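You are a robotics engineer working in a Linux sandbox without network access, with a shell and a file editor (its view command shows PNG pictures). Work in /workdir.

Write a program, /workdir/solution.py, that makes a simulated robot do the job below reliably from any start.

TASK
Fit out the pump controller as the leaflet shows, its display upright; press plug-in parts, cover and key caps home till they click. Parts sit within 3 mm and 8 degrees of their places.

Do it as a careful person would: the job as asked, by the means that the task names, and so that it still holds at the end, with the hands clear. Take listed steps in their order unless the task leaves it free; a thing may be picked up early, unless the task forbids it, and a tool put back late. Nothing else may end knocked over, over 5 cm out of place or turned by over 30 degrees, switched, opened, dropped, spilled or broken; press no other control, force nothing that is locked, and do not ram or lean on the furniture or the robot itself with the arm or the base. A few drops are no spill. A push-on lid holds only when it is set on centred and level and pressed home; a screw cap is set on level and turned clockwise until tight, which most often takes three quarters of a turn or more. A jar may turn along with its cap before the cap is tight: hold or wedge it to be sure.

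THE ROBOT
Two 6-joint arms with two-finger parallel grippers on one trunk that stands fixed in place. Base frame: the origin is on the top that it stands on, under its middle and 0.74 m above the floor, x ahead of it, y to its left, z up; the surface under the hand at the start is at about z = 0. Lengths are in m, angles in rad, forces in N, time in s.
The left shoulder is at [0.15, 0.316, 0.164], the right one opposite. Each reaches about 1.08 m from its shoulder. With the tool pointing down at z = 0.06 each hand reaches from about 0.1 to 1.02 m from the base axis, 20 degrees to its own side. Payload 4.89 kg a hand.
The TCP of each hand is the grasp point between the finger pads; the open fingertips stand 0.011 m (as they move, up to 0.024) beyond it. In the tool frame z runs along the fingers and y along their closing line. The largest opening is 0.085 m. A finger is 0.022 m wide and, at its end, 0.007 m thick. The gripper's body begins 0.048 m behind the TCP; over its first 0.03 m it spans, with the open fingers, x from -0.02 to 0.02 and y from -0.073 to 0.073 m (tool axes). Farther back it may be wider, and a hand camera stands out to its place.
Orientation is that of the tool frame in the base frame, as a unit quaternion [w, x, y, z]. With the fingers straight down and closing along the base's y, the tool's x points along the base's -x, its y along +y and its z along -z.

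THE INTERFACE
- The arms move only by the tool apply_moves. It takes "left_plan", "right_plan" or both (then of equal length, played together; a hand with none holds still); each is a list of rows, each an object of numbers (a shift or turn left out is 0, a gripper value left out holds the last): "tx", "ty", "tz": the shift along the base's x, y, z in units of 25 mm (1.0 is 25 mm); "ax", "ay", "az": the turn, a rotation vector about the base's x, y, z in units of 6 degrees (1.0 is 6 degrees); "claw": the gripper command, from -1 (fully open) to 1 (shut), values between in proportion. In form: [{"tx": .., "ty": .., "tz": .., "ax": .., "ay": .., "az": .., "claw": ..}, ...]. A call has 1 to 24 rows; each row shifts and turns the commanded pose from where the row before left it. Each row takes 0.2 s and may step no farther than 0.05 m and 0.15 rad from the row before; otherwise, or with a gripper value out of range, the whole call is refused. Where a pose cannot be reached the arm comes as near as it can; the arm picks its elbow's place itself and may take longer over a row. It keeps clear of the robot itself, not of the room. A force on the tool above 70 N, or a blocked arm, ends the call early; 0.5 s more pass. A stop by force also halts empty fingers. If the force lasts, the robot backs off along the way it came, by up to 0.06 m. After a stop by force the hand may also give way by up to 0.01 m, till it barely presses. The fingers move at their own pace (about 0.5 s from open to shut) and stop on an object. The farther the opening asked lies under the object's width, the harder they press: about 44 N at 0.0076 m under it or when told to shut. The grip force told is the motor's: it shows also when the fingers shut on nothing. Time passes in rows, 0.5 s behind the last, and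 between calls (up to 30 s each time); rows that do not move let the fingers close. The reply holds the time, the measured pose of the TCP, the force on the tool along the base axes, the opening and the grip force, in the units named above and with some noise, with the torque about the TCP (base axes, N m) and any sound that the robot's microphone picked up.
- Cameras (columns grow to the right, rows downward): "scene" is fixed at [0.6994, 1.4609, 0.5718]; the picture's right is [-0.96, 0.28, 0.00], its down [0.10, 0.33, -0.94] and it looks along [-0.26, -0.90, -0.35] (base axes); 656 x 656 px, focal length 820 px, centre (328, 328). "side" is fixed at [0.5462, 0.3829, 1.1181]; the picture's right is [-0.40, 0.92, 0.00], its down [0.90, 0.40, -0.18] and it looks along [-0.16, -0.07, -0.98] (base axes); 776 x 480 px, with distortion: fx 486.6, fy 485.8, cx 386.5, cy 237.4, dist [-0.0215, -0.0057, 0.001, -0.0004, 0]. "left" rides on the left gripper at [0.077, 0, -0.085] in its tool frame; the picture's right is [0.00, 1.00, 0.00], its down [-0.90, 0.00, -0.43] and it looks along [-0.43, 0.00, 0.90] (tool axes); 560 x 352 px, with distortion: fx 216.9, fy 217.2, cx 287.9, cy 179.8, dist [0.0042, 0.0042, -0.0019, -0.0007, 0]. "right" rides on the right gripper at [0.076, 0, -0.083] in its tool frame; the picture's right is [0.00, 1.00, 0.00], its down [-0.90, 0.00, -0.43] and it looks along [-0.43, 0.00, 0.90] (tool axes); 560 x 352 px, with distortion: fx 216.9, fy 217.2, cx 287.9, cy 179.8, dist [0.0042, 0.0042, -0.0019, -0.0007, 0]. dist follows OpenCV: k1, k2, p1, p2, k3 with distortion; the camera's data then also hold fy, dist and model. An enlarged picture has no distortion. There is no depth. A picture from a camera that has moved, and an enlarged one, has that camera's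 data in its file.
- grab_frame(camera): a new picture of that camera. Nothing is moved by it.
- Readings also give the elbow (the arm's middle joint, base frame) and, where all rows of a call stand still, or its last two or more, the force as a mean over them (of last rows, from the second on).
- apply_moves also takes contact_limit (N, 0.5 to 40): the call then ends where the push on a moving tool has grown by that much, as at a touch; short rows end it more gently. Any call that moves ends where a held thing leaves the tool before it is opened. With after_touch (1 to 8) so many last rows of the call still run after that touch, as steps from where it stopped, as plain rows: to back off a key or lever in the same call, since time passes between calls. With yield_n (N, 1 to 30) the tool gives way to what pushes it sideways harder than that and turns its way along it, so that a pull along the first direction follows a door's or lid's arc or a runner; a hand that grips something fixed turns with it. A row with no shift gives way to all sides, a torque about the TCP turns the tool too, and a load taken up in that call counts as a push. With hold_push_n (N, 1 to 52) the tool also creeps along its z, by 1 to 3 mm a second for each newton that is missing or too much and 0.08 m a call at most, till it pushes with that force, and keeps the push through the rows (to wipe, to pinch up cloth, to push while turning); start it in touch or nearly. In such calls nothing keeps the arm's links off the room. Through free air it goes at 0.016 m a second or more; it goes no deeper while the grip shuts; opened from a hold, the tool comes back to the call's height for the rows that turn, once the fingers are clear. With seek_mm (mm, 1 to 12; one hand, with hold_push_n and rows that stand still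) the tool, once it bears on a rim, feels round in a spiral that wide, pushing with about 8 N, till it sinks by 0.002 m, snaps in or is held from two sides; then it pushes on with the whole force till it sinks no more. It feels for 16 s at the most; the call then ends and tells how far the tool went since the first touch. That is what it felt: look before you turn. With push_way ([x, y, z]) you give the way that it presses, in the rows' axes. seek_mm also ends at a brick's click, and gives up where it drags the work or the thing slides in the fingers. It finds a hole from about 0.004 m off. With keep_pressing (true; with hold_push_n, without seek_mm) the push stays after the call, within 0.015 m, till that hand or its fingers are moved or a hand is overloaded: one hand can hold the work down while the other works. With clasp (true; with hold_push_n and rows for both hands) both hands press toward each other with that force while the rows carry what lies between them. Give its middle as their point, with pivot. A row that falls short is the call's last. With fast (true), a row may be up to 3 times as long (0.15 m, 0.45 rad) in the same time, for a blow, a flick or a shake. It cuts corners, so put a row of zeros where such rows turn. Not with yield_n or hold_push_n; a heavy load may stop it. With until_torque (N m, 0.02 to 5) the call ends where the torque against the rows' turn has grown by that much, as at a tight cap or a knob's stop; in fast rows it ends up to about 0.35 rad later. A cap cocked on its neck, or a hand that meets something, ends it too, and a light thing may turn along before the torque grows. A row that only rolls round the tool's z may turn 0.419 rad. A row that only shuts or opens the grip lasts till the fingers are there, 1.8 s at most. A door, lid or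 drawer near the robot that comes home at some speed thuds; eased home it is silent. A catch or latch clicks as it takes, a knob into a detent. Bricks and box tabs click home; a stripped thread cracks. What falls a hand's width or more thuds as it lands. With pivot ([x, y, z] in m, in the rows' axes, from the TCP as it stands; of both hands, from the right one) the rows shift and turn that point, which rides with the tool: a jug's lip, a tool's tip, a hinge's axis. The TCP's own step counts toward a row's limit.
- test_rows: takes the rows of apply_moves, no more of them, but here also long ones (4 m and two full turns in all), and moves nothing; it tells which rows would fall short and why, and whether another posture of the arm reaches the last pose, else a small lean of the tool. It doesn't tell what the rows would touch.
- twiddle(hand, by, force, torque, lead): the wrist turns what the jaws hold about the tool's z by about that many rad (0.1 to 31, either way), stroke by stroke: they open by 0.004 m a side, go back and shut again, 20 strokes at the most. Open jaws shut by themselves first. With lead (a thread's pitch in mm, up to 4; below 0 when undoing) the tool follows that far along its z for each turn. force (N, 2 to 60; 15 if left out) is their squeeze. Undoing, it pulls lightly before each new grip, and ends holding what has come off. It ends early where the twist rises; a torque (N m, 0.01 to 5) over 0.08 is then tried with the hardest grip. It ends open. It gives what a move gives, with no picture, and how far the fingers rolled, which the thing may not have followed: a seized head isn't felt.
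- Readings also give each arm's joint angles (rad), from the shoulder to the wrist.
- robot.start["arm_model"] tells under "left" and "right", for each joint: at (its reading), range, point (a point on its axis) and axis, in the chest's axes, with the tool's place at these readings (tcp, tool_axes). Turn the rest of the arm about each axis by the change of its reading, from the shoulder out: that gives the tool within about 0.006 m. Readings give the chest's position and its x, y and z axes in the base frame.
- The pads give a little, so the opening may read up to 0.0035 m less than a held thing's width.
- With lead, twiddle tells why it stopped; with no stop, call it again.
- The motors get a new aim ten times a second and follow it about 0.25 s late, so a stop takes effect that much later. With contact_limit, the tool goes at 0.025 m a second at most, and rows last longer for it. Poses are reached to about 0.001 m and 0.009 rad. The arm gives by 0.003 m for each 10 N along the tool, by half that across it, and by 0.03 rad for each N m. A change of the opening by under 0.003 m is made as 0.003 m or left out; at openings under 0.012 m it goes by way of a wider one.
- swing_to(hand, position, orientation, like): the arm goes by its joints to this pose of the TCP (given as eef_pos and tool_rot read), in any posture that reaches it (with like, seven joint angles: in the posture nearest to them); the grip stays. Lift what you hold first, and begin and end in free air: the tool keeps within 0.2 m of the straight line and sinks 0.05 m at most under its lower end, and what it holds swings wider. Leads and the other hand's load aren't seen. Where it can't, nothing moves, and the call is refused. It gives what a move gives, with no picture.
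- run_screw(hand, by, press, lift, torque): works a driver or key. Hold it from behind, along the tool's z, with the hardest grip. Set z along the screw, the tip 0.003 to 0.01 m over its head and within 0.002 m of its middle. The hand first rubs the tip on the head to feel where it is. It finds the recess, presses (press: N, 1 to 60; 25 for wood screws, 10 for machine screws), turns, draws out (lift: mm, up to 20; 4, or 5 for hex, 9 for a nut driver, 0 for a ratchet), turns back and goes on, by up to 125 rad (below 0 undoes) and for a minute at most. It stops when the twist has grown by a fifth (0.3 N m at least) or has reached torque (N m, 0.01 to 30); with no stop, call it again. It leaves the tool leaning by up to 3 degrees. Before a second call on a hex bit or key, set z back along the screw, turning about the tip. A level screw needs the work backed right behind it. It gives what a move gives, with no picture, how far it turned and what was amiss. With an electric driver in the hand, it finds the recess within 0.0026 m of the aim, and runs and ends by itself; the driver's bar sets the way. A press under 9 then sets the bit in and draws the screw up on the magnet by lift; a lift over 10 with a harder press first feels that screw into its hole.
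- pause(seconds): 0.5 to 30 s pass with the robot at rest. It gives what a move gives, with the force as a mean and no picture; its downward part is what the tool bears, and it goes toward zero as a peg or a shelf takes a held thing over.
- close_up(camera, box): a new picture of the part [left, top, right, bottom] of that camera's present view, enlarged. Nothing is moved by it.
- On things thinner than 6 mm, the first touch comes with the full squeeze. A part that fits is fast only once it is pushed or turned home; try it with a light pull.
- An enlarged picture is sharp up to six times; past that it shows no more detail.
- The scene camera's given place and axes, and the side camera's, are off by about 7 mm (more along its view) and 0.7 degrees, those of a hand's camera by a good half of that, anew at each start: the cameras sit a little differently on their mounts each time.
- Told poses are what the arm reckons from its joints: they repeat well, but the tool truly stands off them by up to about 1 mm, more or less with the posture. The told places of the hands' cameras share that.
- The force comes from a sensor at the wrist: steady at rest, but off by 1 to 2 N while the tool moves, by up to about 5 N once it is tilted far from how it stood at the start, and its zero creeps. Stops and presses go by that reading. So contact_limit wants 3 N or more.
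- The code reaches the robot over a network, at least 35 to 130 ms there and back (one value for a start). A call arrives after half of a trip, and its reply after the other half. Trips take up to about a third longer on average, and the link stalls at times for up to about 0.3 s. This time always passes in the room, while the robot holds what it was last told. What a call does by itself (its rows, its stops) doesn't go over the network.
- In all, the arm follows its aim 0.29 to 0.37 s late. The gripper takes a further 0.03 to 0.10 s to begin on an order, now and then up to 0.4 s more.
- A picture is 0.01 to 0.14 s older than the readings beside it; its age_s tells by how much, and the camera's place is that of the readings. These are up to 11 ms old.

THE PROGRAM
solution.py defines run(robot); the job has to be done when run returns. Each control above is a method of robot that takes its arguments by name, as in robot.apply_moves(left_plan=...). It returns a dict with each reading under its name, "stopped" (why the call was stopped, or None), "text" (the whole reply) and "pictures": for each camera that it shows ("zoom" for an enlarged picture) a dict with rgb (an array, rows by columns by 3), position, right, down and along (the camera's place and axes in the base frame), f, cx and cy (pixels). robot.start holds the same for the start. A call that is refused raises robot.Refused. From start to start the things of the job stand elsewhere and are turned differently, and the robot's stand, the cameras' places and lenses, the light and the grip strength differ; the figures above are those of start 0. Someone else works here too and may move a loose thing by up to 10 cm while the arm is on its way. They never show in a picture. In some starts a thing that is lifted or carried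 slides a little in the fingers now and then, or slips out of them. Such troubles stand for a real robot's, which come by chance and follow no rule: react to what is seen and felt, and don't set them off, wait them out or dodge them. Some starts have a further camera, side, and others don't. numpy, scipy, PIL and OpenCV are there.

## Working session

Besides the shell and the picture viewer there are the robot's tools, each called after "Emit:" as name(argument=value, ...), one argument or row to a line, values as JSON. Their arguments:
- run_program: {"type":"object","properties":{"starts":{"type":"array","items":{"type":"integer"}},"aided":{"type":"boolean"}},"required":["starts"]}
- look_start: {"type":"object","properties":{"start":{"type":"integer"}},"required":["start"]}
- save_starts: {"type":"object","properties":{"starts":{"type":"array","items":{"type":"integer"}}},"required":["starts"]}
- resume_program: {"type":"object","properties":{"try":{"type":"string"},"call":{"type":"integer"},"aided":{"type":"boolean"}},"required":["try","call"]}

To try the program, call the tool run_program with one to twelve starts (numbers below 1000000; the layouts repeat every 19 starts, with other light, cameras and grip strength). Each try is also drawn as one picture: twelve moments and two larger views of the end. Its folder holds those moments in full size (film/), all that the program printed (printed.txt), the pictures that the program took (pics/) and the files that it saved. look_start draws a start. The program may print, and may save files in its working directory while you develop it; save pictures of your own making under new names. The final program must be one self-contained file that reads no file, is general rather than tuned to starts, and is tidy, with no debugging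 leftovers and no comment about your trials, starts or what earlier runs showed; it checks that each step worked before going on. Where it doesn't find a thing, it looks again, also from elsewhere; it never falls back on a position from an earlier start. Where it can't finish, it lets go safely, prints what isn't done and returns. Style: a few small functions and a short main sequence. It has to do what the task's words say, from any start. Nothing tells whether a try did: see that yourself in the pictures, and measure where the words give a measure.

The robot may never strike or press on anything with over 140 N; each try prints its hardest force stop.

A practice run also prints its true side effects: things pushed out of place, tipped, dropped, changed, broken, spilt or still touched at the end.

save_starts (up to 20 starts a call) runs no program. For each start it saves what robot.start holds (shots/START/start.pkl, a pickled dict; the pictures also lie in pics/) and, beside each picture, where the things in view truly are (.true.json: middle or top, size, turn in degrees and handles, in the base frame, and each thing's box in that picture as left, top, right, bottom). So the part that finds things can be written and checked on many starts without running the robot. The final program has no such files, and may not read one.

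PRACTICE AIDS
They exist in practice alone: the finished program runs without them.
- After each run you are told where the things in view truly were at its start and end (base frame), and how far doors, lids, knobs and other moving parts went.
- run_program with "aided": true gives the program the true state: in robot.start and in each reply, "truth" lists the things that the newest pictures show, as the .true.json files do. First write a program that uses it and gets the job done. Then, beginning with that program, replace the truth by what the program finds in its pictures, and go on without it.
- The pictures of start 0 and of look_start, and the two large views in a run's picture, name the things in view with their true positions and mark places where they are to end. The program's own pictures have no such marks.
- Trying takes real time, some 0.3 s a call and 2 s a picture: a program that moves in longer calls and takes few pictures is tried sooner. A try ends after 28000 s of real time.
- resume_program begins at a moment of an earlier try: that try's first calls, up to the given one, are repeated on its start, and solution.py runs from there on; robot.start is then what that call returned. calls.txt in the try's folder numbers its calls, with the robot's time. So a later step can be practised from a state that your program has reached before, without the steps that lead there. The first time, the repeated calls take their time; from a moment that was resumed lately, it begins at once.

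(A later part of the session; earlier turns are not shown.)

```bash
cd /workdir && cat src/a_geometry.py src/b_things.py
```

```text
"""Fit out the pump controller: plug-in parts, cover and key caps, in the leaflet's order.

The hand cameras find every thing by matching a model of its edges. A part that lies on its side is
taken with a leaning hand and stood on its foot, then taken from above and pressed into its seat.
Lengths are in mm, angles in degrees, poses are 4 x 4 matrices in the robot's base frame.
"""
from itertools import pairwise, product

import cv2
import numpy as np
from numpy.linalg import inv, norm
from scipy.optimize import least_squares
from scipy.spatial.distance import cdist
from scipy.spatial.transform import Rotation

# ---------------------------------------------------------------- geometry

X, Y, Z = np.eye(3)


def unit(vectors):
    return vectors / np.maximum(norm(vectors, axis=-1, keepdims=True), 1e-9)


def frame(origin=(0, 0, 0), axes=np.eye(3)):
    pose = np.eye(4)
    pose[:3, :3], pose[:3, 3] = axes, origin
    return pose


def shift(x=0, y=0, z=0):
    return frame((x, y, z))


def turn(axis, degrees=1):
    return frame(axes=Rotation.from_rotvec(np.radians(degrees) * np.asarray(axis)).as_matrix())


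def place(pose, points):
    return points @ pose[:3, :3].T + pose[:3, 3]


def step_between(a, b):
    """The shift and the rotation vector that lead from pose a to pose b."""
    return b[:3, 3] - a[:3, 3], Rotation.from_matrix(b[:3, :3] @ a[:3, :3].T).as_rotvec(degrees=True)


def stepped(pose, move, spin):
    return frame(pose[:3, 3] + move, turn(spin)[:3, :3] @ pose[:3, :3])


def line(a, b, millimetres=40, degrees=7):
    """Poses along the straight way from a to b, without a."""
    move, spin = step_between(a, b)
    count = int(max(norm(move) / millimetres, norm(spin) / degrees)) + 1
    return [stepped(a, move * k / count, spin * k / count) for k in range(1, count + 1)]


def block(x, y, width, depth, bottom, top, is_round=False):
    return [x, y, (bottom + top) / 2, width / 2, depth / 2, (top - bottom) / 2, is_round]


def rod(x, y, diameter, bottom, top):
    return block(x, y, diameter, diameter, bottom, top, True)


def segment(a, b, pitch):
    """Samples of a straight edge, each a point and a direction."""
    count = max(2, round(norm(b - a) / pitch))
    share = (np.arange(count)[:, None] + 0.8) / (count + 0.6)
    return np.hstack([a + (b - a) * share, np.tile(unit(b - a), (count, 1))])


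def outline(centre, a, b, pitch):
    """Samples of the rectangle whose half sides are the vectors a and b."""
    corners = np.array([a + b, b - a, -a - b, a - b]) + centre
    return np.vstack([segment(corners[k - 1], corners[k], pitch) for k in range(4)])


def rectangle(x, y, width, depth, z, pitch=4):
    return outline((x, y, z), X * width / 2, Y * depth / 2, pitch)


def circle(x, y, diameter, z, pitch=3):
    angles = np.linspace(0, 2 * np.pi, max(8, round(np.pi * diameter / pitch)), endpoint=False)[:, None]
    outward = X * np.cos(angles) + Y * np.sin(angles)
    return np.hstack([outward * diameter / 2 + (x, y, z), np.cross(Z, outward)])


def rims(solid, pitch):
    """Samples of all the edges of a block or rod."""
    x, y, z, a, b, c, is_round = solid
    if is_round:
        return np.vstack([circle(x, y, 2 * a, z + side * c, pitch) for side in (-1, 1)])
    corners = [np.array([x + i * a, y + j * b, z]) for i, j in product((-1, 1), repeat=2)]
    return np.vstack([rectangle(x, y, 2 * a, 2 * b, z + side * c, pitch) for side in (-1, 1)]
                     + [segment(corner - c * Z, corner + c * Z, pitch) for corner in corners])


def beyond_box(offset, half):
    return norm(np.maximum(offset - half, 0), axis=-1) + np.minimum((offset - half).max(-1), 0)


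class Shape:
    """Upright blocks and rods, and the edges by which a camera knows them."""

    def __init__(self, solids, edges=(), pitch=None):
        table = np.array(solids, float)
        self.centres, self.halves, self.is_round = table[:, :3], table[:, 3:6], table[:, 6] > 0
        self.low, self.high = (self.centres - self.halves).min(0), (self.centres + self.halves).max(0)
        self.middle, self.size, self.pitch = (self.low + self.high) / 2, self.high - self.low, pitch
        self.edges = np.vstack([np.empty((0, 6)), *edges, *(rims(solid, pitch) for solid in table if pitch)])

    def distance(self, points):
        """How far the points lie outside the shape; negative inside."""
        found = beyond_box(np.abs(points - self.middle), self.size / 2)
        near = found < 30
        offset = np.abs(points[near][:, None] - self.centres)
        offset[..., 0] = np.where(self.is_round, np.hypot(offset[..., 0], offset[..., 1]), offset[..., 0])
        offset[..., 1] *= ~self.is_round
        found[near] = beyond_box(offset, self.halves).min(-1)
        return found

    def hides(self, points, eye, margin=-0.15):
        """Whether the shape lies between each point and the eye."""
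        start, way, halves = points[:, None] - self.centres, (eye - points)[:, None] + 1e-9, self.halves + margin
        near, far = np.sort([(-halves - start) / way, (halves - start) / way], axis=0)
        a, b = (way[..., :2] ** 2).sum(-1), (start[..., :2] * way[..., :2]).sum(-1)
        root = np.sqrt(np.maximum(b * b - a * ((start[..., :2] ** 2).sum(-1) - halves[:, 0] ** 2), 0))
        enter = np.maximum(near.max(-1), np.where(self.is_round, (-b - root) / a, 0))
        leave = np.minimum(far.min(-1), np.where(self.is_round, (-b + root) / a, 1))
        return (np.maximum(enter, 0) < np.minimum(leave, 1)).any(1)

    def edges_from(self, eye):
        """The edge samples that show from the eye, the flanks of the rods included."""
        found = [self.edges]
        for centre, half in zip(self.centres[self.is_round], self.halves[self.is_round]) if self.pitch else ():
            across = unit(np.cross(Z, eye - centre)) * half[0]
            found += [segment(flank - half[2] * Z, flank + half[2] * Z, self.pitch)
                      for flank in (centre - across, centre + across)]
        found = np.vstack(found)
        return found[~self.hides(found[:, :3], eye)]

    def skin(self, count=4):
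        """Points spread over the surface of each solid."""
        cube = np.array(list(product(np.linspace(-1, 1, count), repeat=3)))
        cube = cube[np.abs(cube).max(1) == 1]
        drum = cube / np.where(Z, 1, np.maximum(norm(cube[:, :2], axis=1, keepdims=True), 1))
        return np.vstack([centre + half * (drum if is_round else cube)
                          for centre, half, is_round in zip(self.centres, self.halves, self.is_round)])


# ---------------------------------------------------------------- the things of the job

STUB = 9  # length of the end that goes into a socket
BOARD = 21  # height of a seated foot over the bench
KEYS = {"black": 76.1, "white": 57.8, "yellow": 39.6, "red": 21.3}  # x of the key stems
KEY_ROW = -34.55
TINTS = {"mat": (-0.19, 0.09), "grey": (0, 0), "red": (0.6, 0), "orange": (0.5, -0.5), "yellow": (0.08, -0.7),
         "green": (-0.55, -0.35), "blue": (-0.42, 0.5), "purple": (0.2, 0.45)}  # log of red and blue over green
COLOURS = [*TINTS, "black"]


class Thing:
    """Anything on the bench. Its frame stands in the middle of its foot, z up; pose is None until it is seen."""

    def __init__(self, name, shape, colours=(), pose=None):
        self.name, self.shape, self.colours, self.pose = name, shape, colours, pose
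        self.rests, self.sign = [np.eye(4)], None

    def distance(self, points):
        return self.shape.distance(place(inv(self.pose), points))

    def centre(self):
        return place(self.pose, self.shape.middle)


class Part(Thing):
    """A thing to be fitted.

    seat: its pose in the housing. hold: how far over its foot the fingertips reach when it is pressed in.
    jaw: its width there. sign: what tells it from its half-turned twin, as light points and dark points of
    one face, that face's normal, and the half turn.
    """

    def __init__(self, name, shape, colours, seat, hold, jaw, sign=None, is_round=False):
        super().__init__(name, shape, colours)
        self.seat, self.hold, self.jaw, self.sign, self.is_round = seat, hold, jaw, sign, is_round
        self.rests = [self.resting(up) for up in ((X, Z, -Z) if is_round else (X, Z, Y, -Y, -X, -Z))]

    def resting(self, up):
        """Its pose on the bench, over the origin, with that axis of its own upward."""
        side = np.roll(np.abs(up), 1)
        pose = frame(axes=[side, np.cross(up, side), up])
        return shift(*(Z * (self.shape.size @ np.abs(up)) / 2 - place(pose, self.shape.middle))) @ pose


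def half_turn(axis, about):
    return frame(about) @ turn(axis, 180) @ frame(-np.asarray(about))


def plug_in(name, colour, size, stub, seat, marks=(), light=True):
    """A body on a stub; marks (y, z, width, height) are a light label or dark wire holes on its +x face."""
    thick, wide, long = size
    spots = np.array([(thick / 2, y, z) for y, z, _, _ in marks])
    edges = [outline(spot, Y * w / 2, Z * h / 2, 2) for spot, (_, _, w, h) in zip(spots, marks)]
    shape = Shape([block(0, 0, *stub, 0, STUB), block(0, 0, thick, wide, STUB, long)], edges, pitch=2)
    sign = None
    if marks:
        beside = spots + Z * (marks[0][3] / 2 + 2)
        sign = (*((spots, beside) if light else (beside, spots)), X, half_turn(Z, shape.middle))
    return Part(name, shape, [colour], shift(*seat[:2], BOARD) @ turn(Z, seat[2]), 15.5, thick, sign)


def terminal_plug(colour, poles, stub, y):
    holes = [(5.2 * k - 2.6 * (poles - 1), 16.4, 3.3, 5.1) for k in range(poles)]
    return plug_in(f"{colour} plug", colour, (14, 5 * poles + 4, 29), stub, (-69, y, 0), holes, light=False)


def capacitor():
    shape = Shape([rod(0, 0, 28, 0, 55)], [circle(0, 0, 22.5, 55)], pitch=3)
    sign = (circle(0, 0, 24.5, 55)[:, :3], circle(0, 0, 10, 55)[:, :3], Z, half_turn(X, shape.middle))
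    return Part("capacitor", shape, ["grey", "black"], shift(z=BOARD), 38, 28, sign, is_round=True)


def display():
    shape = Shape([block(0, 0, 8, 24, 0, STUB), block(0, 0, 30, 50, STUB, 33)],
                  [rectangle(3.35, 0, 17.7, 44, 33, 2)], pitch=3)
    row = np.array([(0, y, 33) for y in (-20, -18, -16, 16, 18, 20)])
    sign = (row + 6.8 * X, row - 6.8 * X, Z, half_turn(Z, shape.middle))
    return Part("display", shape, ["black"], shift(52.65, 24.1, BOARD) @ turn(Z, 90), 19, 30, sign)


def cover():
    marks = [(52.6, 24, 46, 26), (-54.4, 0, 52, 34), (48.5, -48.4, 72.5, 12), (0, 0, 176, 116)]
    edges = [rectangle(*mark, 33) for mark in marks] + [circle(x, KEY_ROW, 13, 33) for x in KEYS.values()]
    shape = Shape([block(0, 0, 176, 116, 0, 33), rod(0, 0, 41, 33, 53)], edges + [circle(0, 0, 41, 53)])
    part = Part("cover", shape, ["grey"], shift(z=30), 36, 41)
    part.rests = [np.eye(4)]
    return part


def key_cap(colour):
    shape = Shape([rod(0, 0, 12, 0, 26)], pitch=2)
    sign = (circle(0, 0, 8.5, 0)[:, :3], circle(0, 0, 1.5, 0)[:, :3], -Z, half_turn(X, shape.middle))
    seat = shift(KEYS[colour], KEY_ROW, 45)
    return Part(f"{colour} key cap", shape, [colour.replace("white", "grey")], seat, 19.5, 12, sign, is_round=True)


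def parts_in_order():
    return [
        terminal_plug("grey", 2, (6.9, 11.3), -31.5),
        terminal_plug("orange", 3, (8, 15.3), 0),
        terminal_plug("green", 4, (8, 20.3), 33.5),
        plug_in("blue relay", "blue", (13, 21, 27), (7.1, 17.3), (-35.5, -31.5, 0), [(0, 18, 16.4, 8.5)]),
        plug_in("flow module", "purple", (12, 16, 27), (5.2, 12.3), (-35.5, 0, 0), [(0, 18, 11.4, 8.6)]),
        plug_in("black relay", "black", (14, 29, 33), (9, 24.4), (-35.5, 31.5, 0), [(0, 21.3, 24.6, 14.4)]),
        plug_in("yellow fuse", "yellow", (12, 18, 25), (5.2, 14.3), (-2, -39.55, 90)),
        plug_in("red fuse", "red", (12, 22, 25), (5.2, 18.4), (0, 39.55, 90)),
        capacitor(),
        display(),
        cover(),
        *(key_cap(colour) for colour in KEYS),
    ]


def housing():
    """The housing in its jig; x points away from the cable glands, y toward the leaflet."""
    sockets = [(-69, 33.5, 13.6, 25.8), (-69, 0, 13.6, 20.7), (-69, -31.5, 12.4, 16.7), (-35.5, 31.5, 14.6, 29.9),
               (-35.5, 0, 10.6, 17.7), (-35.5, -31.5, 12.6, 22.7), (0, 39.55, 23.8, 10.7), (-2, -39.55, 19.8, 10.7),
               (52.65, 24.1, 29.9, 13.4)]
    solids = [block(0, 0, 209.3, 148.2, 0, 8), block(0, 0, 176, 116, 0, 20), block(0, 0, 200, 30, 0, 16),
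              block(0, 0, 30, 140, 0, 16), rod(0, 0, 35.8, 20, 31)]
    for side in (-1, 1):
        solids += [block(side * 85.5, 0, 5, 116, 0, 30), block(0, side * 55.5, 176, 5, 0, 30),
                   block(side * 84.4, 0, 2.7, 111.5, 30, 34), block(0, side * 54.4, 171.5, 2.7, 30, 34),
                   block(-95.5, side * 29, 15, 16, 8, 26)]
    solids += [block(*socket, 20, 30) for socket in sockets] + [rod(x, KEY_ROW, 4.4, 20, 52) for x in KEYS.values()]
    edges = [rectangle(*socket, 30) for socket in sockets] + [circle(0, 0, 35.8, 31), circle(0, 0, 29, 31)]
    return Thing("housing", Shape(solids, edges + [rectangle(0, 0, 209.3, 148.2, 8, 8)]), COLOURS[1:])


def holder(colour, size, pockets):
    edges = [rectangle(0, 0, *size, 14, 6)] + [rectangle(*pocket, 14, 6) for pocket in pockets]
    return Thing(f"{colour} holder", Shape([block(0, 0, *size, 0, 14)], edges), [colour])


def leaflet():
    """Its frame lies in the leaning front board."""
    thing = Thing("leaflet", Shape([block(0, 50, 420, 100, 0, 303)], [outline(151.5 * Z, 210 * X, 151.5 * Z, 12)]), ["grey"])
    thing.rests = [shift(y=-73) @ turn(X, -29)]
    return thing


def furnishings():
    return [
        leaflet(),
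        holder("black", (144, 152), [(-49, 48.5, 10, 22), (0, 48.5, 10, 17), (49, 48.5, 9, 13), (-49, -6.5, 11, 26),
                                     (0, -6.5, 7, 14), (49, -6.5, 9, 19), (-30.5, -57, 20, 7), (30.5, -57, 16, 7)]),
        holder("grey", (175, 101), [(-39, 24.5, 26, 10), (44.5, 24.5, 30, 30)]
               + [(x, -26, 14, 14) for x in (-67, -22.3, 22.3, 67)]),
    ]


BACK_WALL = Shape([block(0, 500, 3000, 200, -100, 900)])  # in the housing's frame
MAST = Shape([rod(0, 0, 100, 0, 60), block(0, 0, 140, 60, 60, 105), block(-35, 0, 50, 36, 60, 1000)])
```

```bash
cd /workdir && cat src/c_vision.py
```

```text
# ---------------------------------------------------------------- seeing

RESTING = np.array([8, 8, 0.3, 0.3, 0.3, 8])  # how far a guessed pose may be off: shifts, then turns
LOOSE = np.array([8, 8, 4, 6, 6, 8])
MARKED = 0.2  # least log contrast of a label or hole


class View:
    """One picture of a hand camera; blinds are the (shape, pose) pairs that may hide something in it."""

    def __init__(self, picture, camera, blinds):
        self.camera, self.blinds = camera, blinds
        self.told = camera_pose(picture)
        self.focal, self.principal = picture["f"], np.array([picture["cx"], picture["cy"]]) - 0.5
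        self.rgb = cv2.GaussianBlur(picture["rgb"].astype(np.float32), (0, 0), 0.8)
        self.grain = np.median(norm(self.rgb[2:] - self.rgb[:-2], axis=2)) / 2

    @property
    def pose(self):
        return self.told @ self.camera.mount

    @property
    def eye(self):
        return self.pose[:3, 3]

    def pixels(self, points):
        local = place(inv(self.pose), points)
        return local[..., :2] * self.focal / np.maximum(local[..., 2:], 1) + self.principal

    def pixel_size(self, point):
        return place(inv(self.pose), point)[2] / self.focal

    def sample(self, image, points):
        """The image's values where the points lie in the picture, 0 outside it."""
        pixels = np.clip(self.pixels(points), -9, 9999).astype(np.float32)
        return cv2.remap(image, pixels.reshape(len(points), -1, 2), None, cv2.INTER_LINEAR).reshape(
            points.shape[:-1] + image.shape[2:])

    def shows(self, points, but=None):
        pixels = self.pixels(points)
        seen = ((pixels > 6) & (pixels < np.array(self.rgb.shape[1::-1]) - 7)).all(1)
        for shape, pose in self.blinds:
            if shape is not but:
                seen[seen] = ~shape.hides(place(inv(pose), points[seen]), place(inv(pose), self.eye), 0.3)
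        return seen

    def edges(self, shape, pose):
        """Points and directions of the shape's edges that face the camera."""
        edges = shape.edges_from(place(inv(pose), self.eye))
        return place(pose, edges[:, :3]), edges[:, 3:] @ pose[:3, :3].T

    def edge_field(self, blur):
        """For each pixel the direction of the edge there, as a doubled angle, weak edges fading out."""
        smooth = cv2.GaussianBlur(self.rgb, (0, 0), max(blur / 3, 0.5))
        gradient = np.gradient(smooth, axis=0) - 1j * np.gradient(smooth, axis=1)
        doubled = (gradient ** 2).sum(2)
        doubled /= np.abs(doubled) + (self.grain + 12 / max(blur, 2)) ** 2
        return cv2.GaussianBlur(np.dstack([doubled.real, doubled.imag]).astype(np.float32), (0, 0), blur / 2)

    def colour_map(self, colours):
        """1 where the picture has one of the named colours, judged against the mat's."""
        logs = np.log(self.rgb + 20) - np.log(self.camera.mat + 20)
        tint = logs[..., [0, 2]] - logs[..., [1]] + TINTS["mat"]
        nearest = np.argmin([norm(tint - known, axis=2) for known in TINTS.values()], axis=0)
        nearest[(nearest < 2) & (logs.mean(2) < -0.65)] = COLOURS.index("black")
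        return np.isin(nearest, [COLOURS.index(colour) for colour in colours]).astype(np.float32)

    def mat_colour(self):
        """The commonest light blue of the picture."""
        rgb = self.rgb.reshape(-1, 3)
        rgb = rgb[(rgb[:, 1] > 70) & (rgb[:, 2] > 1.08 * rgb[:, 0]) & (rgb[:, 2] < 250)]
        tint = np.log((rgb[:, [0, 2]] + 20) / (rgb[:, [1]] + 20))
        usual = norm(tint - np.median(tint, axis=0), axis=1)
        return np.median(rgb[usual <= np.median(usual)], axis=0)


def camera_pose(picture):
    axes = Rotation.from_matrix(np.column_stack([picture["right"], picture["down"], picture["along"]]))
    return frame(1000 * np.asarray(picture["position"]), axes.as_matrix())


def match_edges(view, shape, pose, reach):
    """Edge points of the model, the way across each, and how far that way the picture has its edge (or NaN)."""
    points, along = view.edges(shape, pose)
    seen = view.shows(points, but=shape)
    points, along = points[seen], along[seen]
    across = unit(np.cross(points - view.eye, along))
    if not len(points):
        return points, across, np.empty(0)
    step = 0.7 * view.pixel_size(points.mean(0))
    count = max(round(reach / step), 4) + 2
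    offsets = np.arange(-count, count + 1) * step
    comb = points[:, None] + offsets[:, None] * across[:, None]
    profile = np.mean([view.sample(view.rgb, comb + k * step * along[:, None]) for k in (-3, 0, 3)], axis=0)
    slope = norm(profile[:, 2:] - profile[:, :-2], axis=2) / 1.4
    before, here, after, offsets = slope[:, :-2], slope[:, 1:-1], slope[:, 2:], offsets[2:-2]
    is_edge = (here >= before) & (here > after) & (here > 1.5 * view.grain + 0.8)
    merit = is_edge * np.sqrt(here) * np.exp(-(offsets / offsets[-1]) ** 2)
    exact = offsets + step * (before - after) / np.minimum(2 * (before - 2 * here + after), -1e-6)
    return points, across, np.where(is_edge.any(1), exact[np.arange(len(points)), merit.argmax(1)], np.nan)


def fit(views, shape, guess, slack, reach):
    """The pose near the guess at which the shape's edges lie best on those of the views."""
    pose, moved, prior = guess, np.zeros(6), 1 / slack ** 2
    for reach in np.geomspace(reach, max(reach / 6, 0.8), 4):
        pivot, table = place(pose, shape.middle), []
        for view in views:
            points, across, offset = match_edges(view, shape, pose, reach)
            weight = 2 / (0.2 + view.pixel_size(pivot)) ** 2 / (1 + len(points)) ** 0.4 + np.zeros(len(points))
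            table.append(np.column_stack([across, np.radians(np.cross(points - pivot, across)), offset, weight]))
        table, step = np.vstack(table), np.zeros(6)
        rows, offsets, weights = np.split(table[np.isfinite(table[:, 6])], [6, 7], axis=1)
        for spread in np.geomspace(reach / 2, reach / 5, 4):
            weighted = (rows * weights / (1 + ((offsets - rows @ step[:, None]) / spread) ** 2)).T
            step = np.linalg.solve(weighted @ rows + np.diag(prior), weighted @ offsets[:, 0] - prior * moved)
        pose, moved = frame(pivot + step[:3]) @ turn(step[3:]) @ frame(-pivot) @ pose, moved + step
    return pose


def agreement(view, shape, pose):
    """The share of the model's visible edges that the picture has, less where few are visible."""
    tolerance = 0.4 + 0.8 * view.pixel_size(place(pose, shape.middle))
    offset = match_edges(view, shape, pose, 2 * tolerance)[2]
    return (np.abs(offset) < tolerance).sum() / max(len(offset), 0.25 * len(shape.edges))


def search(view, shape, rest, spot, reach):
    """Rough poses round the spot, the best two among all headings."""
    step = max(reach / 11, 1)
    grid = np.array(list(product(np.arange(-11, 12) * step, repeat=2)))
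    grid = grid[norm(grid, axis=1) <= reach] @ [X, Y]
    field = view.edge_field(1.2 * step / view.pixel_size(spot))
    results = []
    for heading in np.linspace(0, 360, 12 * int(np.clip(shape.size.max() / step / 4, 4, 10)), endpoint=False):
        pose = shift(*spot[:2]) @ turn(Z, heading) @ rest
        points, along = (part[::len(shape.edges) // 150 + 1] for part in view.edges(shape, pose))
        doubled = np.exp(2j * np.angle((view.pixels(points + along) - view.pixels(points)) @ [1, 1j]))
        scores = (view.sample(field, grid[:, None] + points) @ [1, 1j] / doubled).real.mean(1)
        results.append((scores.max(), frame(grid[scores.argmax()]) @ pose))
    scores = np.array([score for score, _ in results])
    peaks = scores * (scores >= np.roll(scores, 1)) * (scores >= np.roll(scores, -1))
    return [results[k][1] for k in np.argsort(-peaks)[:2]]


def oriented(view, thing, pose):
    """The pose or its half-turned twin, if the picture shows that the twin has the mark in the right place."""
    *marks, normal, half = thing.sign
    contrasts = []
    for twin in (pose, pose @ half):
        points = [place(twin, mark) for mark in marks]
        light, dark = (np.median(view.sample(view.rgb, each).sum(1)) + 15 for each in points)
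        facing = unit(view.eye - points[1][0]) @ twin[:3, :3] @ normal > 0.35
        contrasts.append(np.log(light / dark) if facing and view.shows(points[1], thing.shape).all() else MARKED)
    return pose if contrasts[0] >= contrasts[1] else pose @ half


def colour_share(view, thing, pose):
    """How much of the thing's visible surface has its colours; in the shade, grey looks like the mat."""
    shape = thing.shape
    skin = shape.skin(6)
    skin = skin[~shape.hides(skin, place(inv(pose), view.eye))]
    points = place(pose, shape.middle + 0.85 * (skin - shape.middle))
    return view.sample(view.colour_map(thing.colours + ["mat"] * ("grey" in thing.colours)), points).mean()


def likely_spots(view, thing):
    """Where the picture has a patch of the thing's colours and size, the likeliest first."""
    span = np.arange(-480, 481, 3.0)
    grid = np.dstack(np.meshgrid(view.eye[0] + span, view.eye[1] + span, 10.0)).reshape(len(span), -1, 3)
    inner, outer = np.sort(thing.shape.size)[1] / 9, np.sort(thing.shape.size)[1] / 3 + 2
    own, mat = (view.sample(view.colour_map(colours), grid) for colours in (thing.colours, ["mat"]))
    patch = cv2.GaussianBlur(own, (0, 0), inner) - cv2.GaussianBlur(own, (0, 0), outer)
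    patch *= 0.3 + cv2.GaussianBlur(mat, (0, 0), outer)
    is_peak = (patch > 0.04) & (patch == cv2.dilate(patch, np.ones((int(3 * inner) + 5,) * 2)))
    spots = grid[is_peak][np.argsort(-patch[is_peak])]
    height = place(thing.rests[0], thing.shape.middle)[2]
    return spots + (view.eye - spots) * (height - 10) / (view.eye[2] - 10)
```

```bash
cd /workdir && cat src/d_arm.py src/e_bench.py
```

```text
# ---------------------------------------------------------------- the arms

DOWN = turn(Y, 180)


class Mishap(Exception):
    """A step did not go as planned; another try may."""


def fingertip(opening):
    """How far the fingertips stand beyond the TCP."""
    return np.sqrt(57.5 ** 2 - (opening / 2 - 5.7) ** 2) - 33


def gripper(opening):
    tip = fingertip(opening)
    solids = [block(0, 0, 39, 124 + opening / 4, -80, tip - 52), rod(0, 0, 80, -200, -72), block(-45, 0, 22, 34, -112, -72)]
    for side, (width, thickness, back, front) in product((-1, 1), [(22, 7, 38, 0), (16, 12, 38, 7), (30, 26, 55, 36)]):
        solids.append(block(0, side * (opening + thickness) / 2, width, thickness, tip - back, tip - front))
    return Shape(solids)


class Camera:
    """A hand camera: its told place on the tool, the correction to that, and the mat's colour in its pictures."""

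    def __init__(self, picture, tool):
        self.on_tool, self.mount, self.mat = inv(tool) @ camera_pose(picture), np.eye(4), None
        self.focal, self.principal = picture["f"], np.array([picture["cx"], picture["cy"]])
        self.size = np.array(picture["rgb"].shape[1::-1])

    def box(self, tool, point, span):
        """The part of the view that has the point in its middle and is about span high there."""
        local = place(inv(tool @ self.on_tool @ self.mount), point)
        depth = max(local[2], 1)
        half = np.round(self.size / 2 * np.clip(span * self.focal / depth / self.size[1], 1 / 6, 1))
        middle = np.clip(np.round(local[:2] * self.focal / depth + self.principal), half, self.size - half)
        return [int(value) for value in (*(middle - half), *(middle + half))]


class Arm:
    """One arm: its readings, where its links lie for a pose of the tool, and its moves."""

    UPPER, FORE, SHOULDER, OFFSET, KNUCKLE, WRIST = 425, 392, 138, 134, 100, 242
    RADII = np.array([75, 64] + [62] * 5 + [58] + [46] * 6 + [46] * 4 + [22])
    NEAR_BASE = 7  # so many of these balls make up the base and the upper arm

    def __init__(self, robot, side):
        self.robot, self.side, self.reply = robot, side, robot.start
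        self.sense = 1 if side == "left" else -1
        self.base = 1000 * np.add(robot.start["arm_model"][side]["point"][0], robot.start["chest position"])
        self.camera = Camera(robot.start["pictures"][side], self.pose)

    @property
    def pose(self):
        w, x, y, z = self.reply[f"{self.side}_tool_rot"]
        return frame(1000 * np.array(self.reply[f"{self.side}_eef_pos"]), Rotation.from_quat([x, y, z, w]).as_matrix())

    @property
    def opening(self):
        return 1000 * self.reply[f"{self.side}_width"]

    def bearing(self, point):
        return np.degrees(np.arctan2(point[1] - self.base[1], point[0] - self.base[0]))

    def stance(self, bearing, radius, height):
        """The tool pointing down at that place round the arm's base, its camera toward the base."""
        return shift(*self.base[:2], height) @ turn(Z, bearing) @ shift(x=radius) @ DOWN

    def plane(self, positions, pointing):
        """For tool positions and directions: the wrist's middle, the normal of the arm's plane, the wrist's axis."""
        wrist = positions - self.WRIST * pointing
        out = wrist - self.base
        heading = np.arctan2(out[:, 1], out[:, 0]) + self.sense * np.arcsin(
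            self.OFFSET / np.maximum(norm(out[:, :2], axis=1), self.OFFSET))
        normal = Y * np.cos(heading)[:, None] - X * np.sin(heading)[:, None]
        return wrist, normal, unit(np.cross(pointing, normal))

    def rolls(self, tools):
        """The last joint's angle."""
        axis = self.plane(tools[:, :3, 3], tools[:, :3, 2])[2]
        return np.degrees(np.arctan2((axis * tools[:, :3, 1]).sum(1), -(axis * tools[:, :3, 0]).sum(1)))

    def links(self, tools):
        """Centres of the balls that stand for the links, and whether the joints allow each pose."""
        wrist, normal, axis = self.plane(tools[:, :3, 3], tools[:, :3, 2])
        aside, knuckle = -self.sense * normal, wrist - self.KNUCKLE * axis
        end = knuckle - self.OFFSET * aside - self.base
        span = norm(end, axis=1, keepdims=True)
        along = (self.UPPER ** 2 - self.FORE ** 2 + span ** 2) / (2 * span)
        rise = np.sqrt(np.maximum(self.UPPER ** 2 - along ** 2, 0))
        elbow, base = self.base + (along * end + rise * np.cross(end, normal)) / span, self.base + 0 * end
        balls = [base * (1, 1, 0.3), base, *(np.linspace(base, elbow, 5) + self.SHOULDER * aside),
                 *np.linspace(elbow, base + end, 7), *np.linspace(base + end, knuckle, 3)[1:], wrist,
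                 wrist + 60 * tools[:, :3, 2], (tools @ [80, 0, -97, 1])[:, :3]]
        allowed = (span[:, 0] > 150) & (span[:, 0] < self.UPPER + self.FORE - 15) & (np.abs(self.rolls(tools)) < 168)
        return np.stack(balls, 1), allowed & (norm((wrist - self.base)[:, :2], axis=1) > self.OFFSET + 30)

    def distance(self, points, tool=None):
        """How far the points are from this arm and its hand."""
        tool = self.pose if tool is None else tool
        balls = np.vstack([self.links(tool[None])[0][0], place(tool, np.outer([-110, -50, 0], Z))])
        return (cdist(points.reshape(-1, 3), balls) - [*self.RADII, 55, 75, 50]).min(1).reshape(points.shape[:-1])

    def room(self, tools, opening, obstacles, spare=0, load=np.empty((0, 3))):
        """For each pose, the least gap from the arm, its hand and its load to the obstacles, margins taken off."""
        tools, skin = np.array(tools), gripper(opening).skin()
        margins = np.maximum(np.clip(0.12 * (fingertip(opening) - skin[:, 2]), 1, 10), spare)
        margins = np.concatenate([margins, np.full(len(load), spare), self.RADII[self.NEAR_BASE:] + 10])
        hand = np.vstack([skin, load]) @ tools[:, :3, :3].transpose(0, 2, 1) + tools[:, None, :3, 3]
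        balls, allowed = self.links(tools)
        points = np.concatenate([hand, balls[:, self.NEAR_BASE:]], axis=1)
        gaps = np.min([points[..., 2]] + [obstacle.distance(points) for obstacle in obstacles], axis=0) - margins
        front = np.concatenate([hand[:, ::5], balls[:, -1:]], axis=1)
        own = norm(front[:, :, None] - balls[:, None, :-5], axis=3) - self.RADII[:-5] - 25
        return np.where(allowed, np.minimum(gaps.min(1), own.min((1, 2))), -np.inf)

    def swing(self, a, b):
        """Poses from a to b that go round the arm's base and roll the wrist within its range."""
        ends = np.array([a, b])
        out = ends[:, :3, 3] - self.base
        ends = np.column_stack([np.arctan2(out[:, 1], out[:, 0]), norm(out[:, :2], axis=1), ends[:, 2, 3],
                                np.radians(self.rolls(ends)), ends[:, :3, 2]])

        def poses(count):
            bearing, radius, height, roll, *pointing = np.linspace(*ends, count + 1).T[..., None]
            positions = self.base * (1, 1, 0) + radius * (X * np.cos(bearing) + Y * np.sin(bearing)) + height * Z
            pointing = unit(np.hstack(pointing))
            back = -self.plane(positions, pointing)[2]
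            sideways = back * np.cos(roll) + np.cross(pointing, back) * np.sin(roll)
            return [frame(p, np.column_stack([x, np.cross(z, x), z])) for p, x, z in zip(positions, sideways, pointing)]

        steps = [step_between(*pair) for pair in pairwise(poses(4))]
        return poses(int(4 * max(max(norm(move) / 44, norm(spin) / 7.5) for move, spin in steps)) + 1)[1:]

    def route(self, start, end, opening, obstacles, load=np.empty((0, 3)), by=()):
        """The lowest clear way from start to end: up, across (by one of the given poses if need be), down."""
        lowest = max(start[2, 3], end[2, 3])
        heights = [lowest] + [height for height in (110, 170, 260, 380) if height > lowest + 20]
        for via, height in product([[], *([pose] for pose in by)], heights):
            corners = [shift(z=height - pose[2, 3]) @ pose for pose in (start, *via, end)]
            across = [pose for pair in pairwise(corners) for pose in self.swing(*pair)]
            up, down = line(start, corners[0]), line(corners[-1], end)
            if (self.room(across, opening, obstacles, 12, load).min() > 0
                    and self.room(up + down, opening, obstacles, 0, load).min() > 0):
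                return up + across + down

    def rows(self, poses):
        steps = [step_between(*pair) for pair in pairwise([self.pose, *poses])]
        return [dict(zip(("tx", "ty", "tz", "ax", "ay", "az"), map(float, (*move / 25, *spin / 6)))) for move, spin in steps]

    def accepts(self, poses):
        """Whether the robot itself finds that it can go through these poses."""
        picked = [poses[k] for k in np.unique(np.linspace(0, len(poses) - 1, 24).round().astype(int))]
        return not self.robot.test_rows(**{f"{self.side}_plan": self.rows(picked)}).get(f"{self.side} hand would fall short")

    def send(self, rows, **options):
        """Play the rows; tells why they were stopped, if they were."""
        for first in range(0, len(rows), 24):
            self.reply = self.robot.apply_moves(**{f"{self.side}_plan": rows[first:first + 24]}, **options)
            if self.reply["stopped"]:
                return self.reply["stopped"]

    def follow(self, poses):
        poses = [pose for pair in pairwise([self.pose, *poses]) for pose in line(*pair, 49, 8.5)]
        stop = self.send(self.rows(poses) + [{}])
        move, spin = step_between(self.pose, poses[-1])
        if stop or norm(move) > 5 or norm(spin) > 2:
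            raise Mishap(stop or "the arm fell short")

    def feel(self, goal, force, pace=4):
        """Go straight toward the goal until something is touched; tells whether it was."""
        return bool(self.send(self.rows(line(self.pose, goal, pace)), contact_limit=force))

    def grip(self, opening):
        self.send([{"claw": float(np.clip(1 - opening / 42.5, -1, 1))}])


# ---------------------------------------------------------------- finding things

OPEN = 85
SURE = 0.72  # share of matching edges at which a thing counts as seen


class Bench:
    """What the robot knows of its workplace. The arm that does the fitting comes first."""

    def __init__(self, robot):
        self.robot, self.arms = robot, [Arm(robot, "left"), Arm(robot, "right")]
        self.housing, self.furnishings, self.parts = housing(), furnishings(), parts_in_order()
        self.things = [self.housing, *self.furnishings, *self.parts]
        self.mast = Thing("mast", MAST, pose=np.eye(4))

    def known(self):
        return [self.mast] + [thing for thing in self.things if thing.pose is not None]

    def other(self, arm):
        return self.arms[1 - self.arms.index(arm)]

    def obstacles(self, arm, but=None):
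        wall = [] if self.housing.pose is None else [Thing("wall", BACK_WALL, pose=self.housing.pose)]
        return [thing for thing in self.known() if thing is not but] + wall + [self.other(arm)]

    def look(self, arm, point=None, span=np.inf):
        """A picture with the point in its middle, about span high there; the whole view if none is given."""
        box = arm.camera.box(arm.pose, np.zeros(3) if point is None else point, span)
        picture = self.robot.close_up(camera=arm.side, box=box)["pictures"]["zoom"]
        blinds = [(gripper(arm.opening), arm.pose)] + [(thing.shape, thing.pose) for thing in self.known()]
        view = View(picture, arm.camera, blinds)
        if arm.camera.mat is None:
            arm.camera.mat = view.mat_colour()
        return view

    def route(self, arm, start, end, opening, held=None, load=np.empty((0, 3))):
        by = [arm.stance(bearing, 420, 0) for bearing in (arm.bearing(start[:3, 3]), arm.bearing(end[:3, 3]))]
        return arm.route(start, end, opening, self.obstacles(arm, held), load, by)

    def go(self, arm, goal):
        """Bring the empty hand to the goal, if there is a clear way; tells whether there was."""
        way = self.route(arm, arm.pose, goal, arm.opening)
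        if way and arm.accepts(way):
            arm.follow(way)
            return True


def make_way(bench, arm, places):
    """Fold the arm up where it least hinders the other from working at these places."""
    lanes = np.linspace(bench.other(arm).base, places, 5) * (1, 1, 0)
    lanes = np.vstack([lanes + height * Z for height in (100, 300, 500)])
    stances = [arm.stance(bearing, 330, 400) for bearing in range(-135, 136, 15)]
    stances = [tool for tool in stances if arm.room([tool], OPEN, bench.obstacles(arm), 60)[0] > 0]
    for stance in sorted(stances, key=lambda tool: np.exp(-arm.distance(lanes, tool) / 80).sum()):
        if bench.go(arm, stance):
            return


def recognise(view, thing, spot, reach, rests, slack=RESTING):
    """The thing's pose if the view shows it near the spot."""
    shape = thing.shape
    poses = [fit([view], shape, guess, slack, max(reach / 6, 2.5))
             for rest in rests for guess in search(view, shape, rest, spot, reach)]
    if thing.sign:
        poses = [oriented(view, thing, pose) for pose in poses]
    pose = max(poses, key=lambda pose: agreement(view, shape, pose))
    if agreement(view, shape, pose) > SURE and colour_share(view, thing, pose) > 0.35:
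        return pose


def scan(bench, arm, things, tries=3, slack=RESTING):
    """Look for those of the things that are missing, from where the hand is."""
    wide = bench.look(arm)
    for thing in sorted((thing for thing in things if thing.pose is None), key=lambda thing: -thing.shape.size.prod()):
        wide.blinds[1:] = [(known.shape, known.pose) for known in bench.known()]
        spots, size = likely_spots(wide, thing), thing.shape.size.max()
        for spot in spots[wide.shows(spots)][:tries]:
            view = bench.look(arm, spot, 1.8 * size + 30)
            thing.pose = recognise(view, thing, spot, 0.3 * size + 6, thing.rests[:2], slack)
            if thing.pose is not None:
                break


def lookouts(arm, point, distance):
    """Four poses straight over the point, with the wrist rolled by quarter turns, the nearest first."""
    headings = [arm.bearing(point) + 15 * arm.sense + roll for roll in (-135, -45, 45, 135)]
    poses = [frame(point + distance * Z) @ turn(Z, heading) @ DOWN for heading in headings]
    return poses if arm.rolls(arm.pose[None])[0] > 0 else poses[::-1]


def find_housing(bench):
    for arm in bench.arms:
        arm.follow(line(arm.pose, shift(z=400 - arm.pose[2, 3]) @ arm.pose))
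        bench.go(arm, arm.stance(arm.bearing(arm.pose[:3, 3]), 360, 400))
    for roll, arm in product((0, 90, -90), bench.arms):
        if bench.go(arm, arm.stance(arm.bearing(arm.pose[:3, 3]), 360, 400) @ turn(Z, roll)):
            scan(bench, arm, [bench.housing], 5, LOOSE)
        if bench.housing.pose is not None:
            bench.housing.pose = levelled(bench.housing.pose)
            return
    raise Mishap("the housing is nowhere to be seen")


def sight_housing(bench, arm):
    """Pairs of the camera's told pose and the housing's pose in that camera, from near and far on all sides."""
    thing, sightings = bench.housing, []
    for distance, aside in ((190, 70), (65, 0)):
        for k, pose in enumerate(lookouts(arm, thing.centre(), distance)):
            if bench.go(arm, pose @ shift(y=aside * (-1) ** k)):
                view = bench.look(arm, thing.centre(), 190)
                seen = recognise(view, thing, thing.centre(), 25, thing.rests, LOOSE)
                if seen is not None:
                    sightings.append((view.told, inv(view.pose) @ fit([view], thing.shape, seen, LOOSE, 1.5)))
    if len(sightings) < 3:
        raise Mishap("the housing is not seen well enough")
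    return sightings


def calibrate(bench, arm):
    """Correct the hand camera's mount, so that the housing is seen in one place from all sides."""
    told, seen = map(np.array, zip(*sight_housing(bench, arm)))
    corners = np.array(list(product((-50, 50), (-35, 35), [30])))

    def misfit(guess):
        cameras = told @ frame(guess[:3]) @ turn(guess[3:6])
        points = np.array([place(pose, corners) for pose in cameras @ seen])
        errors = points - place(shift(*guess[6:8]) @ turn(Z, guess[8]) @ levelled(told[0] @ seen[0]), corners)
        sight = unit(points - cameras[:, None, :3, 3])
        errors -= 0.8 * sight * (errors * sight).sum(2, keepdims=True)
        return np.append(errors, guess[:6] * np.repeat([0.1, 1], 3))

    mount = least_squares(misfit, np.zeros(9), loss="soft_l1", f_scale=0.4).x
    arm.camera.mount = frame(mount[:3]) @ turn(mount[3:6])
    bench.housing.pose = levelled(told[-1] @ arm.camera.mount @ seen[-1])
    arm.camera.mat = bench.look(arm).mat_colour()


def levelled(pose):
    return shift(*pose[:2, 3]) @ turn(Z, np.degrees(np.arctan2(pose[1, 0], pose[0, 0])))


def look_for(bench, arm, things, centre):
    """Scan from over the centre, then from places round it, until none of the things is missing."""
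    ring = [centre + turn(Z, bearing)[:3, 0] * 230 for bearing in range(0, 360, 60)]
    stands = [pose for point in (centre, *ring) for pose in lookouts(arm, point * (1, 1, 0), 300)]
    for pose in stands[:4] + stands[4::4] + stands[6::4]:
        if any(thing.pose is None for thing in things) and bench.go(arm, pose):
            scan(bench, arm, things)


def survey(bench):
    find_housing(bench)
    centre = bench.housing.centre()
    bench.arms.sort(key=lambda arm: norm(arm.base - centre))
    make_way(bench, bench.arms[1], [centre + turn(Z, bearing)[:3, 0] * 350 for bearing in range(0, 360, 30)])
    calibrate(bench, bench.arms[0])
    look_for(bench, bench.arms[0], bench.furnishings, centre)
    look_for(bench, bench.arms[0], bench.parts, centre)
```

```bash
cd /workdir && cat build.py src/z_dev.py src/z_data.py src/z_survey.py lst.py dev/cmp.py dev/show.py; ls runs/010_start0 shots/0 shots/0/pics
```

```text
import sys,glob,os
os.chdir(os.path.dirname(os.path.abspath(__file__)))
core=''.join(open(f).read() for f in sorted(glob.glob('src/[a-y]_*.py')))
open('dev/core.py','w').write(core)
open('solution.py','w').write(core+''.join('\n\n'+open(f'src/z_{a}.py').read() for a in sys.argv[1:]))
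print(len(core.splitlines()),'lines')
# ---- development hooks (not part of the final program)
import pickle as _pk, time as _time
_LOG=[]; _N=[0]
def log(*a):
    with open('log.txt','a') as f: print(*a,file=f)
def _p(pose):
    if pose is None: return None
    up=pose[2,:3]; k=np.abs(up).argmax(); h=pose[:3,0] if k==2 else pose[:3,2]
    return f"({pose[0,3]:.1f},{pose[1,3]:.1f},{pose[2,3]:.1f}) up={'+-'[int(up[k]<0)]}{'xyz'[k]} off={np.degrees(np.arccos(min(1,abs(up[k])))):.1f} yaw={np.degrees(np.arctan2(h[1],h[0])):.1f}"
def draw(view,shape,pose,text):
    im=np.clip(view.rgb,0,255).astype(np.uint8).copy()
    if pose is not None:
        tol=0.4+0.8*view.pixel_size(place(pose,shape.middle)); pts,_,off=match_edges(view,shape,pose,2*tol)
        for (u,v),o in zip(view.pixels(pts),off): cv2.circle(im,(int(round(u)),int(round(v))),1,(255,0,255) if abs(o)<tol else (255,255,0),-1)
    _N[0]+=1; cv2.putText(im,f'{_N[0]} {text}',(4,20),0,0.6,(255,0,0),2); cv2.imwrite(f'd{_N[0]:04d}.jpg',im[...,::-1]); return _N[0]
_recognise=recognise
def recognise(view,thing,spot,reach,rests,slack=RESTING):
    global agreement
    seen=[]; a0=agreement
    def a1(v,s,p): r=a0(v,s,p); seen.append((r,p)); return r
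    agreement=a1; t=_time.process_time()
    try: r=_recognise(view,thing,spot,reach,rests,slack)
    finally: agreement=a0
    sc,p=seen[-1]; cs=colour_share(view,thing,p)
    n=draw(view,thing.shape,p,f'{thing.name} {sc:.2f} {cs:.2f}')
    log('rec',n,thing.name,'OK' if r is not None else 'no',f'{sc:.2f} col {cs:.2f}',_p(p),'all',np.round([s for s,_ in seen[:-1]],2),f'{_time.process_time()-t:.1f}s')
    return r
_look=Bench.look
def look(self,arm,point=None,span=np.inf):
    v=_look(self,arm,point,span)
    if point is None: log('wide',draw(v,None,None,'wide'),arm.side,_p(arm.pose),arm.reply['t'],arm.camera.mat.round())
    return v
Bench.look=look
_calibrate=calibrate
def calibrate(bench,arm):
    global least_squares
    l0=least_squares
    def l1(*a,**k): r=l0(*a,**k); log('mount',r.x.round(2),'rms',r.fun[:-6].reshape(-1,3).std(0).round(2),'max',np.abs(r.fun[:-6]).max().round(2)); return r
    least_squares=l1
    try: return _calibrate(bench,arm)
    finally: least_squares=l0
_accepts=Arm.accepts
def accepts(self,poses):
    r=_accepts(self,poses)
    if not r:
        picked=[poses[k] for k in np.unique(np.linspace(0,len(poses)-1,24).round().astype(int))]
        log('REFUSED',self.side,_p(poses[-1]),self.robot.test_rows(**{f"{self.side}_plan":self.rows(picked)})['text'][:500])
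    return r
Arm.accepts=accepts
def run(robot):
    bench=Bench(robot); D=[]
    i0=View.__init__
    def i1(self,picture,camera,blinds):
        i0(self,picture,camera,blinds); self.raw={**picture,'rgb':cv2.imencode('.png',picture['rgb'])[1]}
    View.__init__=i1
    find_housing(bench); centre=bench.housing.centre()
    bench.arms.sort(key=lambda arm: norm(arm.base - centre))
    make_way(bench, bench.arms[1], [centre + turn(Z, bearing)[:3, 0] * 350 for bearing in range(0, 360, 30)])
    arm=bench.arms[0]
    def shot(tag,p=None,span=np.inf):
        v=bench.look(arm,p,span); D.append(dict(tag=tag,pic=v.raw,tool=arm.pose,opening=arm.opening,spot=p)); return v
    for dist,offs in((65,[(0,0)]),(170,[(0,70),(60,-70)]),(300,[(0,0),(0,170),(90,-170)])):
        for k,pose in enumerate(lookouts(arm,centre,dist)):
            for j,o in enumerate(offs):
                if not bench.go(arm,pose@shift(*o)): continue
                shot('housing',centre,190)
                if dist==300 and j==0:
                    wide=shot('wide'); arm.camera.mat=wide.mat_colour(); wide.blinds[1:]=[(t.shape,t.pose) for t in bench.known()]; done=[]
                    for t in bench.things[2:]:
                        spots=likely_spots(wide,t); size=t.shape.size.max()
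                        for s in spots[wide.shows(spots)][:2]:
                            if any(norm(s-q)<12 and abs(size-z)<30 for q,z in done): continue
                            done.append((s,size)); shot('big' if size>60 else 'small',s,1.8*size+40)
    _pk.dump(dict(D=D,housing=bench.housing.pose,side=arm.side),open('data.pkl','wb'))
    print(len(D),arm.reply['t'])
def run(robot):
    bench=Bench(robot)
    try: survey(bench)
    finally:
        _pk.dump({t.name:t.pose for t in bench.things},open('poses.pkl','wb'))
        print('missing',[t.name for t in bench.things if t.pose is None],bench.arms[0].reply['t'],round(_time.process_time()))
import json,glob,pickle,sys
def truth(s):
    T={}
    for f in glob.glob(f'shots/{s}/pics/*.true.json'):
        for t in json.load(open(f))['things']: T[t['name']]=t
    return T
if __name__=='__main__':
  for s in map(int,sys.argv[1:]):
    T=truth(s)
    d=pickle.load(open(f'shots/{s}/start.pkl','rb'))
    print('==',s,d['left_eef_pos'],d['right_eef_pos'],list(d['pictures']), d['arm_model']['left']['point'][0],d['arm_model']['right']['point'][0])
    out=[]
    for n,t in T.items():
        small=max(t['size'])<0.04 and t['size'][0]<0.025
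        odd=(small and (t['tilt']!=90 or t['foot_top_z'][0]>0.001)) or (not small and t['tilt']!=0)
        if odd or max(t['size'])>0.1: out.append(f"{n}{t['centre']} y{t['yaw']} t{t['tilt']}")
    print('   ',len(T),'; '.join(out))
import sys,glob,pickle; sys.path.insert(0,'/workdir'); sys.path.insert(0,'/workdir/dev')
import os; os.chdir('/workdir')
from lst import truth
from core import *
N={'grey plug':'grey terminal plug','orange plug':'orange terminal plug','green plug':'green terminal plug','flow module':'purple flow module','capacitor':'white capacitor','display':'display module','cover':'controller cover'}
for d in sorted(glob.glob(f"runs/{int(sys.argv[1]):03d}_*")):
    s=int(d.split('start')[1]); T=truth(s%19); P=pickle.load(open(d+'/poses.pkl','rb')); out=[]
    for t in parts_in_order():
        tr=T.get(N.get(t.name,t.name))
        if tr is None: continue
        if P[t.name] is None: out.append(t.name+':MISSING'); continue
        e=place(P[t.name],t.shape.middle)-np.array(tr['centre'])*1000
        up=P[t.name][2,:3]; k=np.abs(up).argmax()
        out.append(f"{norm(e[:2]):.1f}" + (f"({t.name})" if norm(e)>3.5 else '')+('' if up[k]>0 and k==(0 if tr['tilt']==90 else 2) else f'[{t.name} up {up.round()}]'))
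    print(d[5:],' '.join(out),[n for n in('leaflet','black holder','grey holder') if P[n] is None])
    os.system(f"grep -E 'mount|REFUSED' {d}/log.txt | cut -c1-260")
import sys,glob,cv2,os
sys.path.insert(0,os.path.dirname(__file__))
from sheet import sheet
# show.py RUN start:ids start:ids ... [cN]
ims=[]; cols=4
for arg in sys.argv[2:]:
    if arg[0]=='c': cols=int(arg[1:]); continue
    s,l=arg.split(':'); run=f'/workdir/runs/{int(sys.argv[1]):03d}_start{s}'; ids=[]
    for a in l.split(','):
        if '-' in a: x,y=map(int,a.split('-')); ids+=range(x,y+1)
        else: ids.append(int(a))
    ims+=[cv2.imread(f)[...,::-1] for i in ids for f in glob.glob(f'{run}/d{i:04d}.jpg')]
sheet(ims,cols,'/workdir/v/a.jpg',min(560,1500//cols))
runs/010_start0:
calls.txt
d0001.jpg
d0002.jpg
d0003.jpg
d0004.jpg
d0005.jpg
d0006.jpg
d0007.jpg
data.pkl
film
film.png
log.txt
pics
printed.txt
solution.py

shots/0:
pics
start.pkl

shots/0/pics:
000_left.json
000_left.png
000_left.true.json
000_right.json
000_right.png
000_right.true.json
000_scene.json
000_scene.png
000_scene.true.json
000_side.json
000_side.png
000_side.true.json
```

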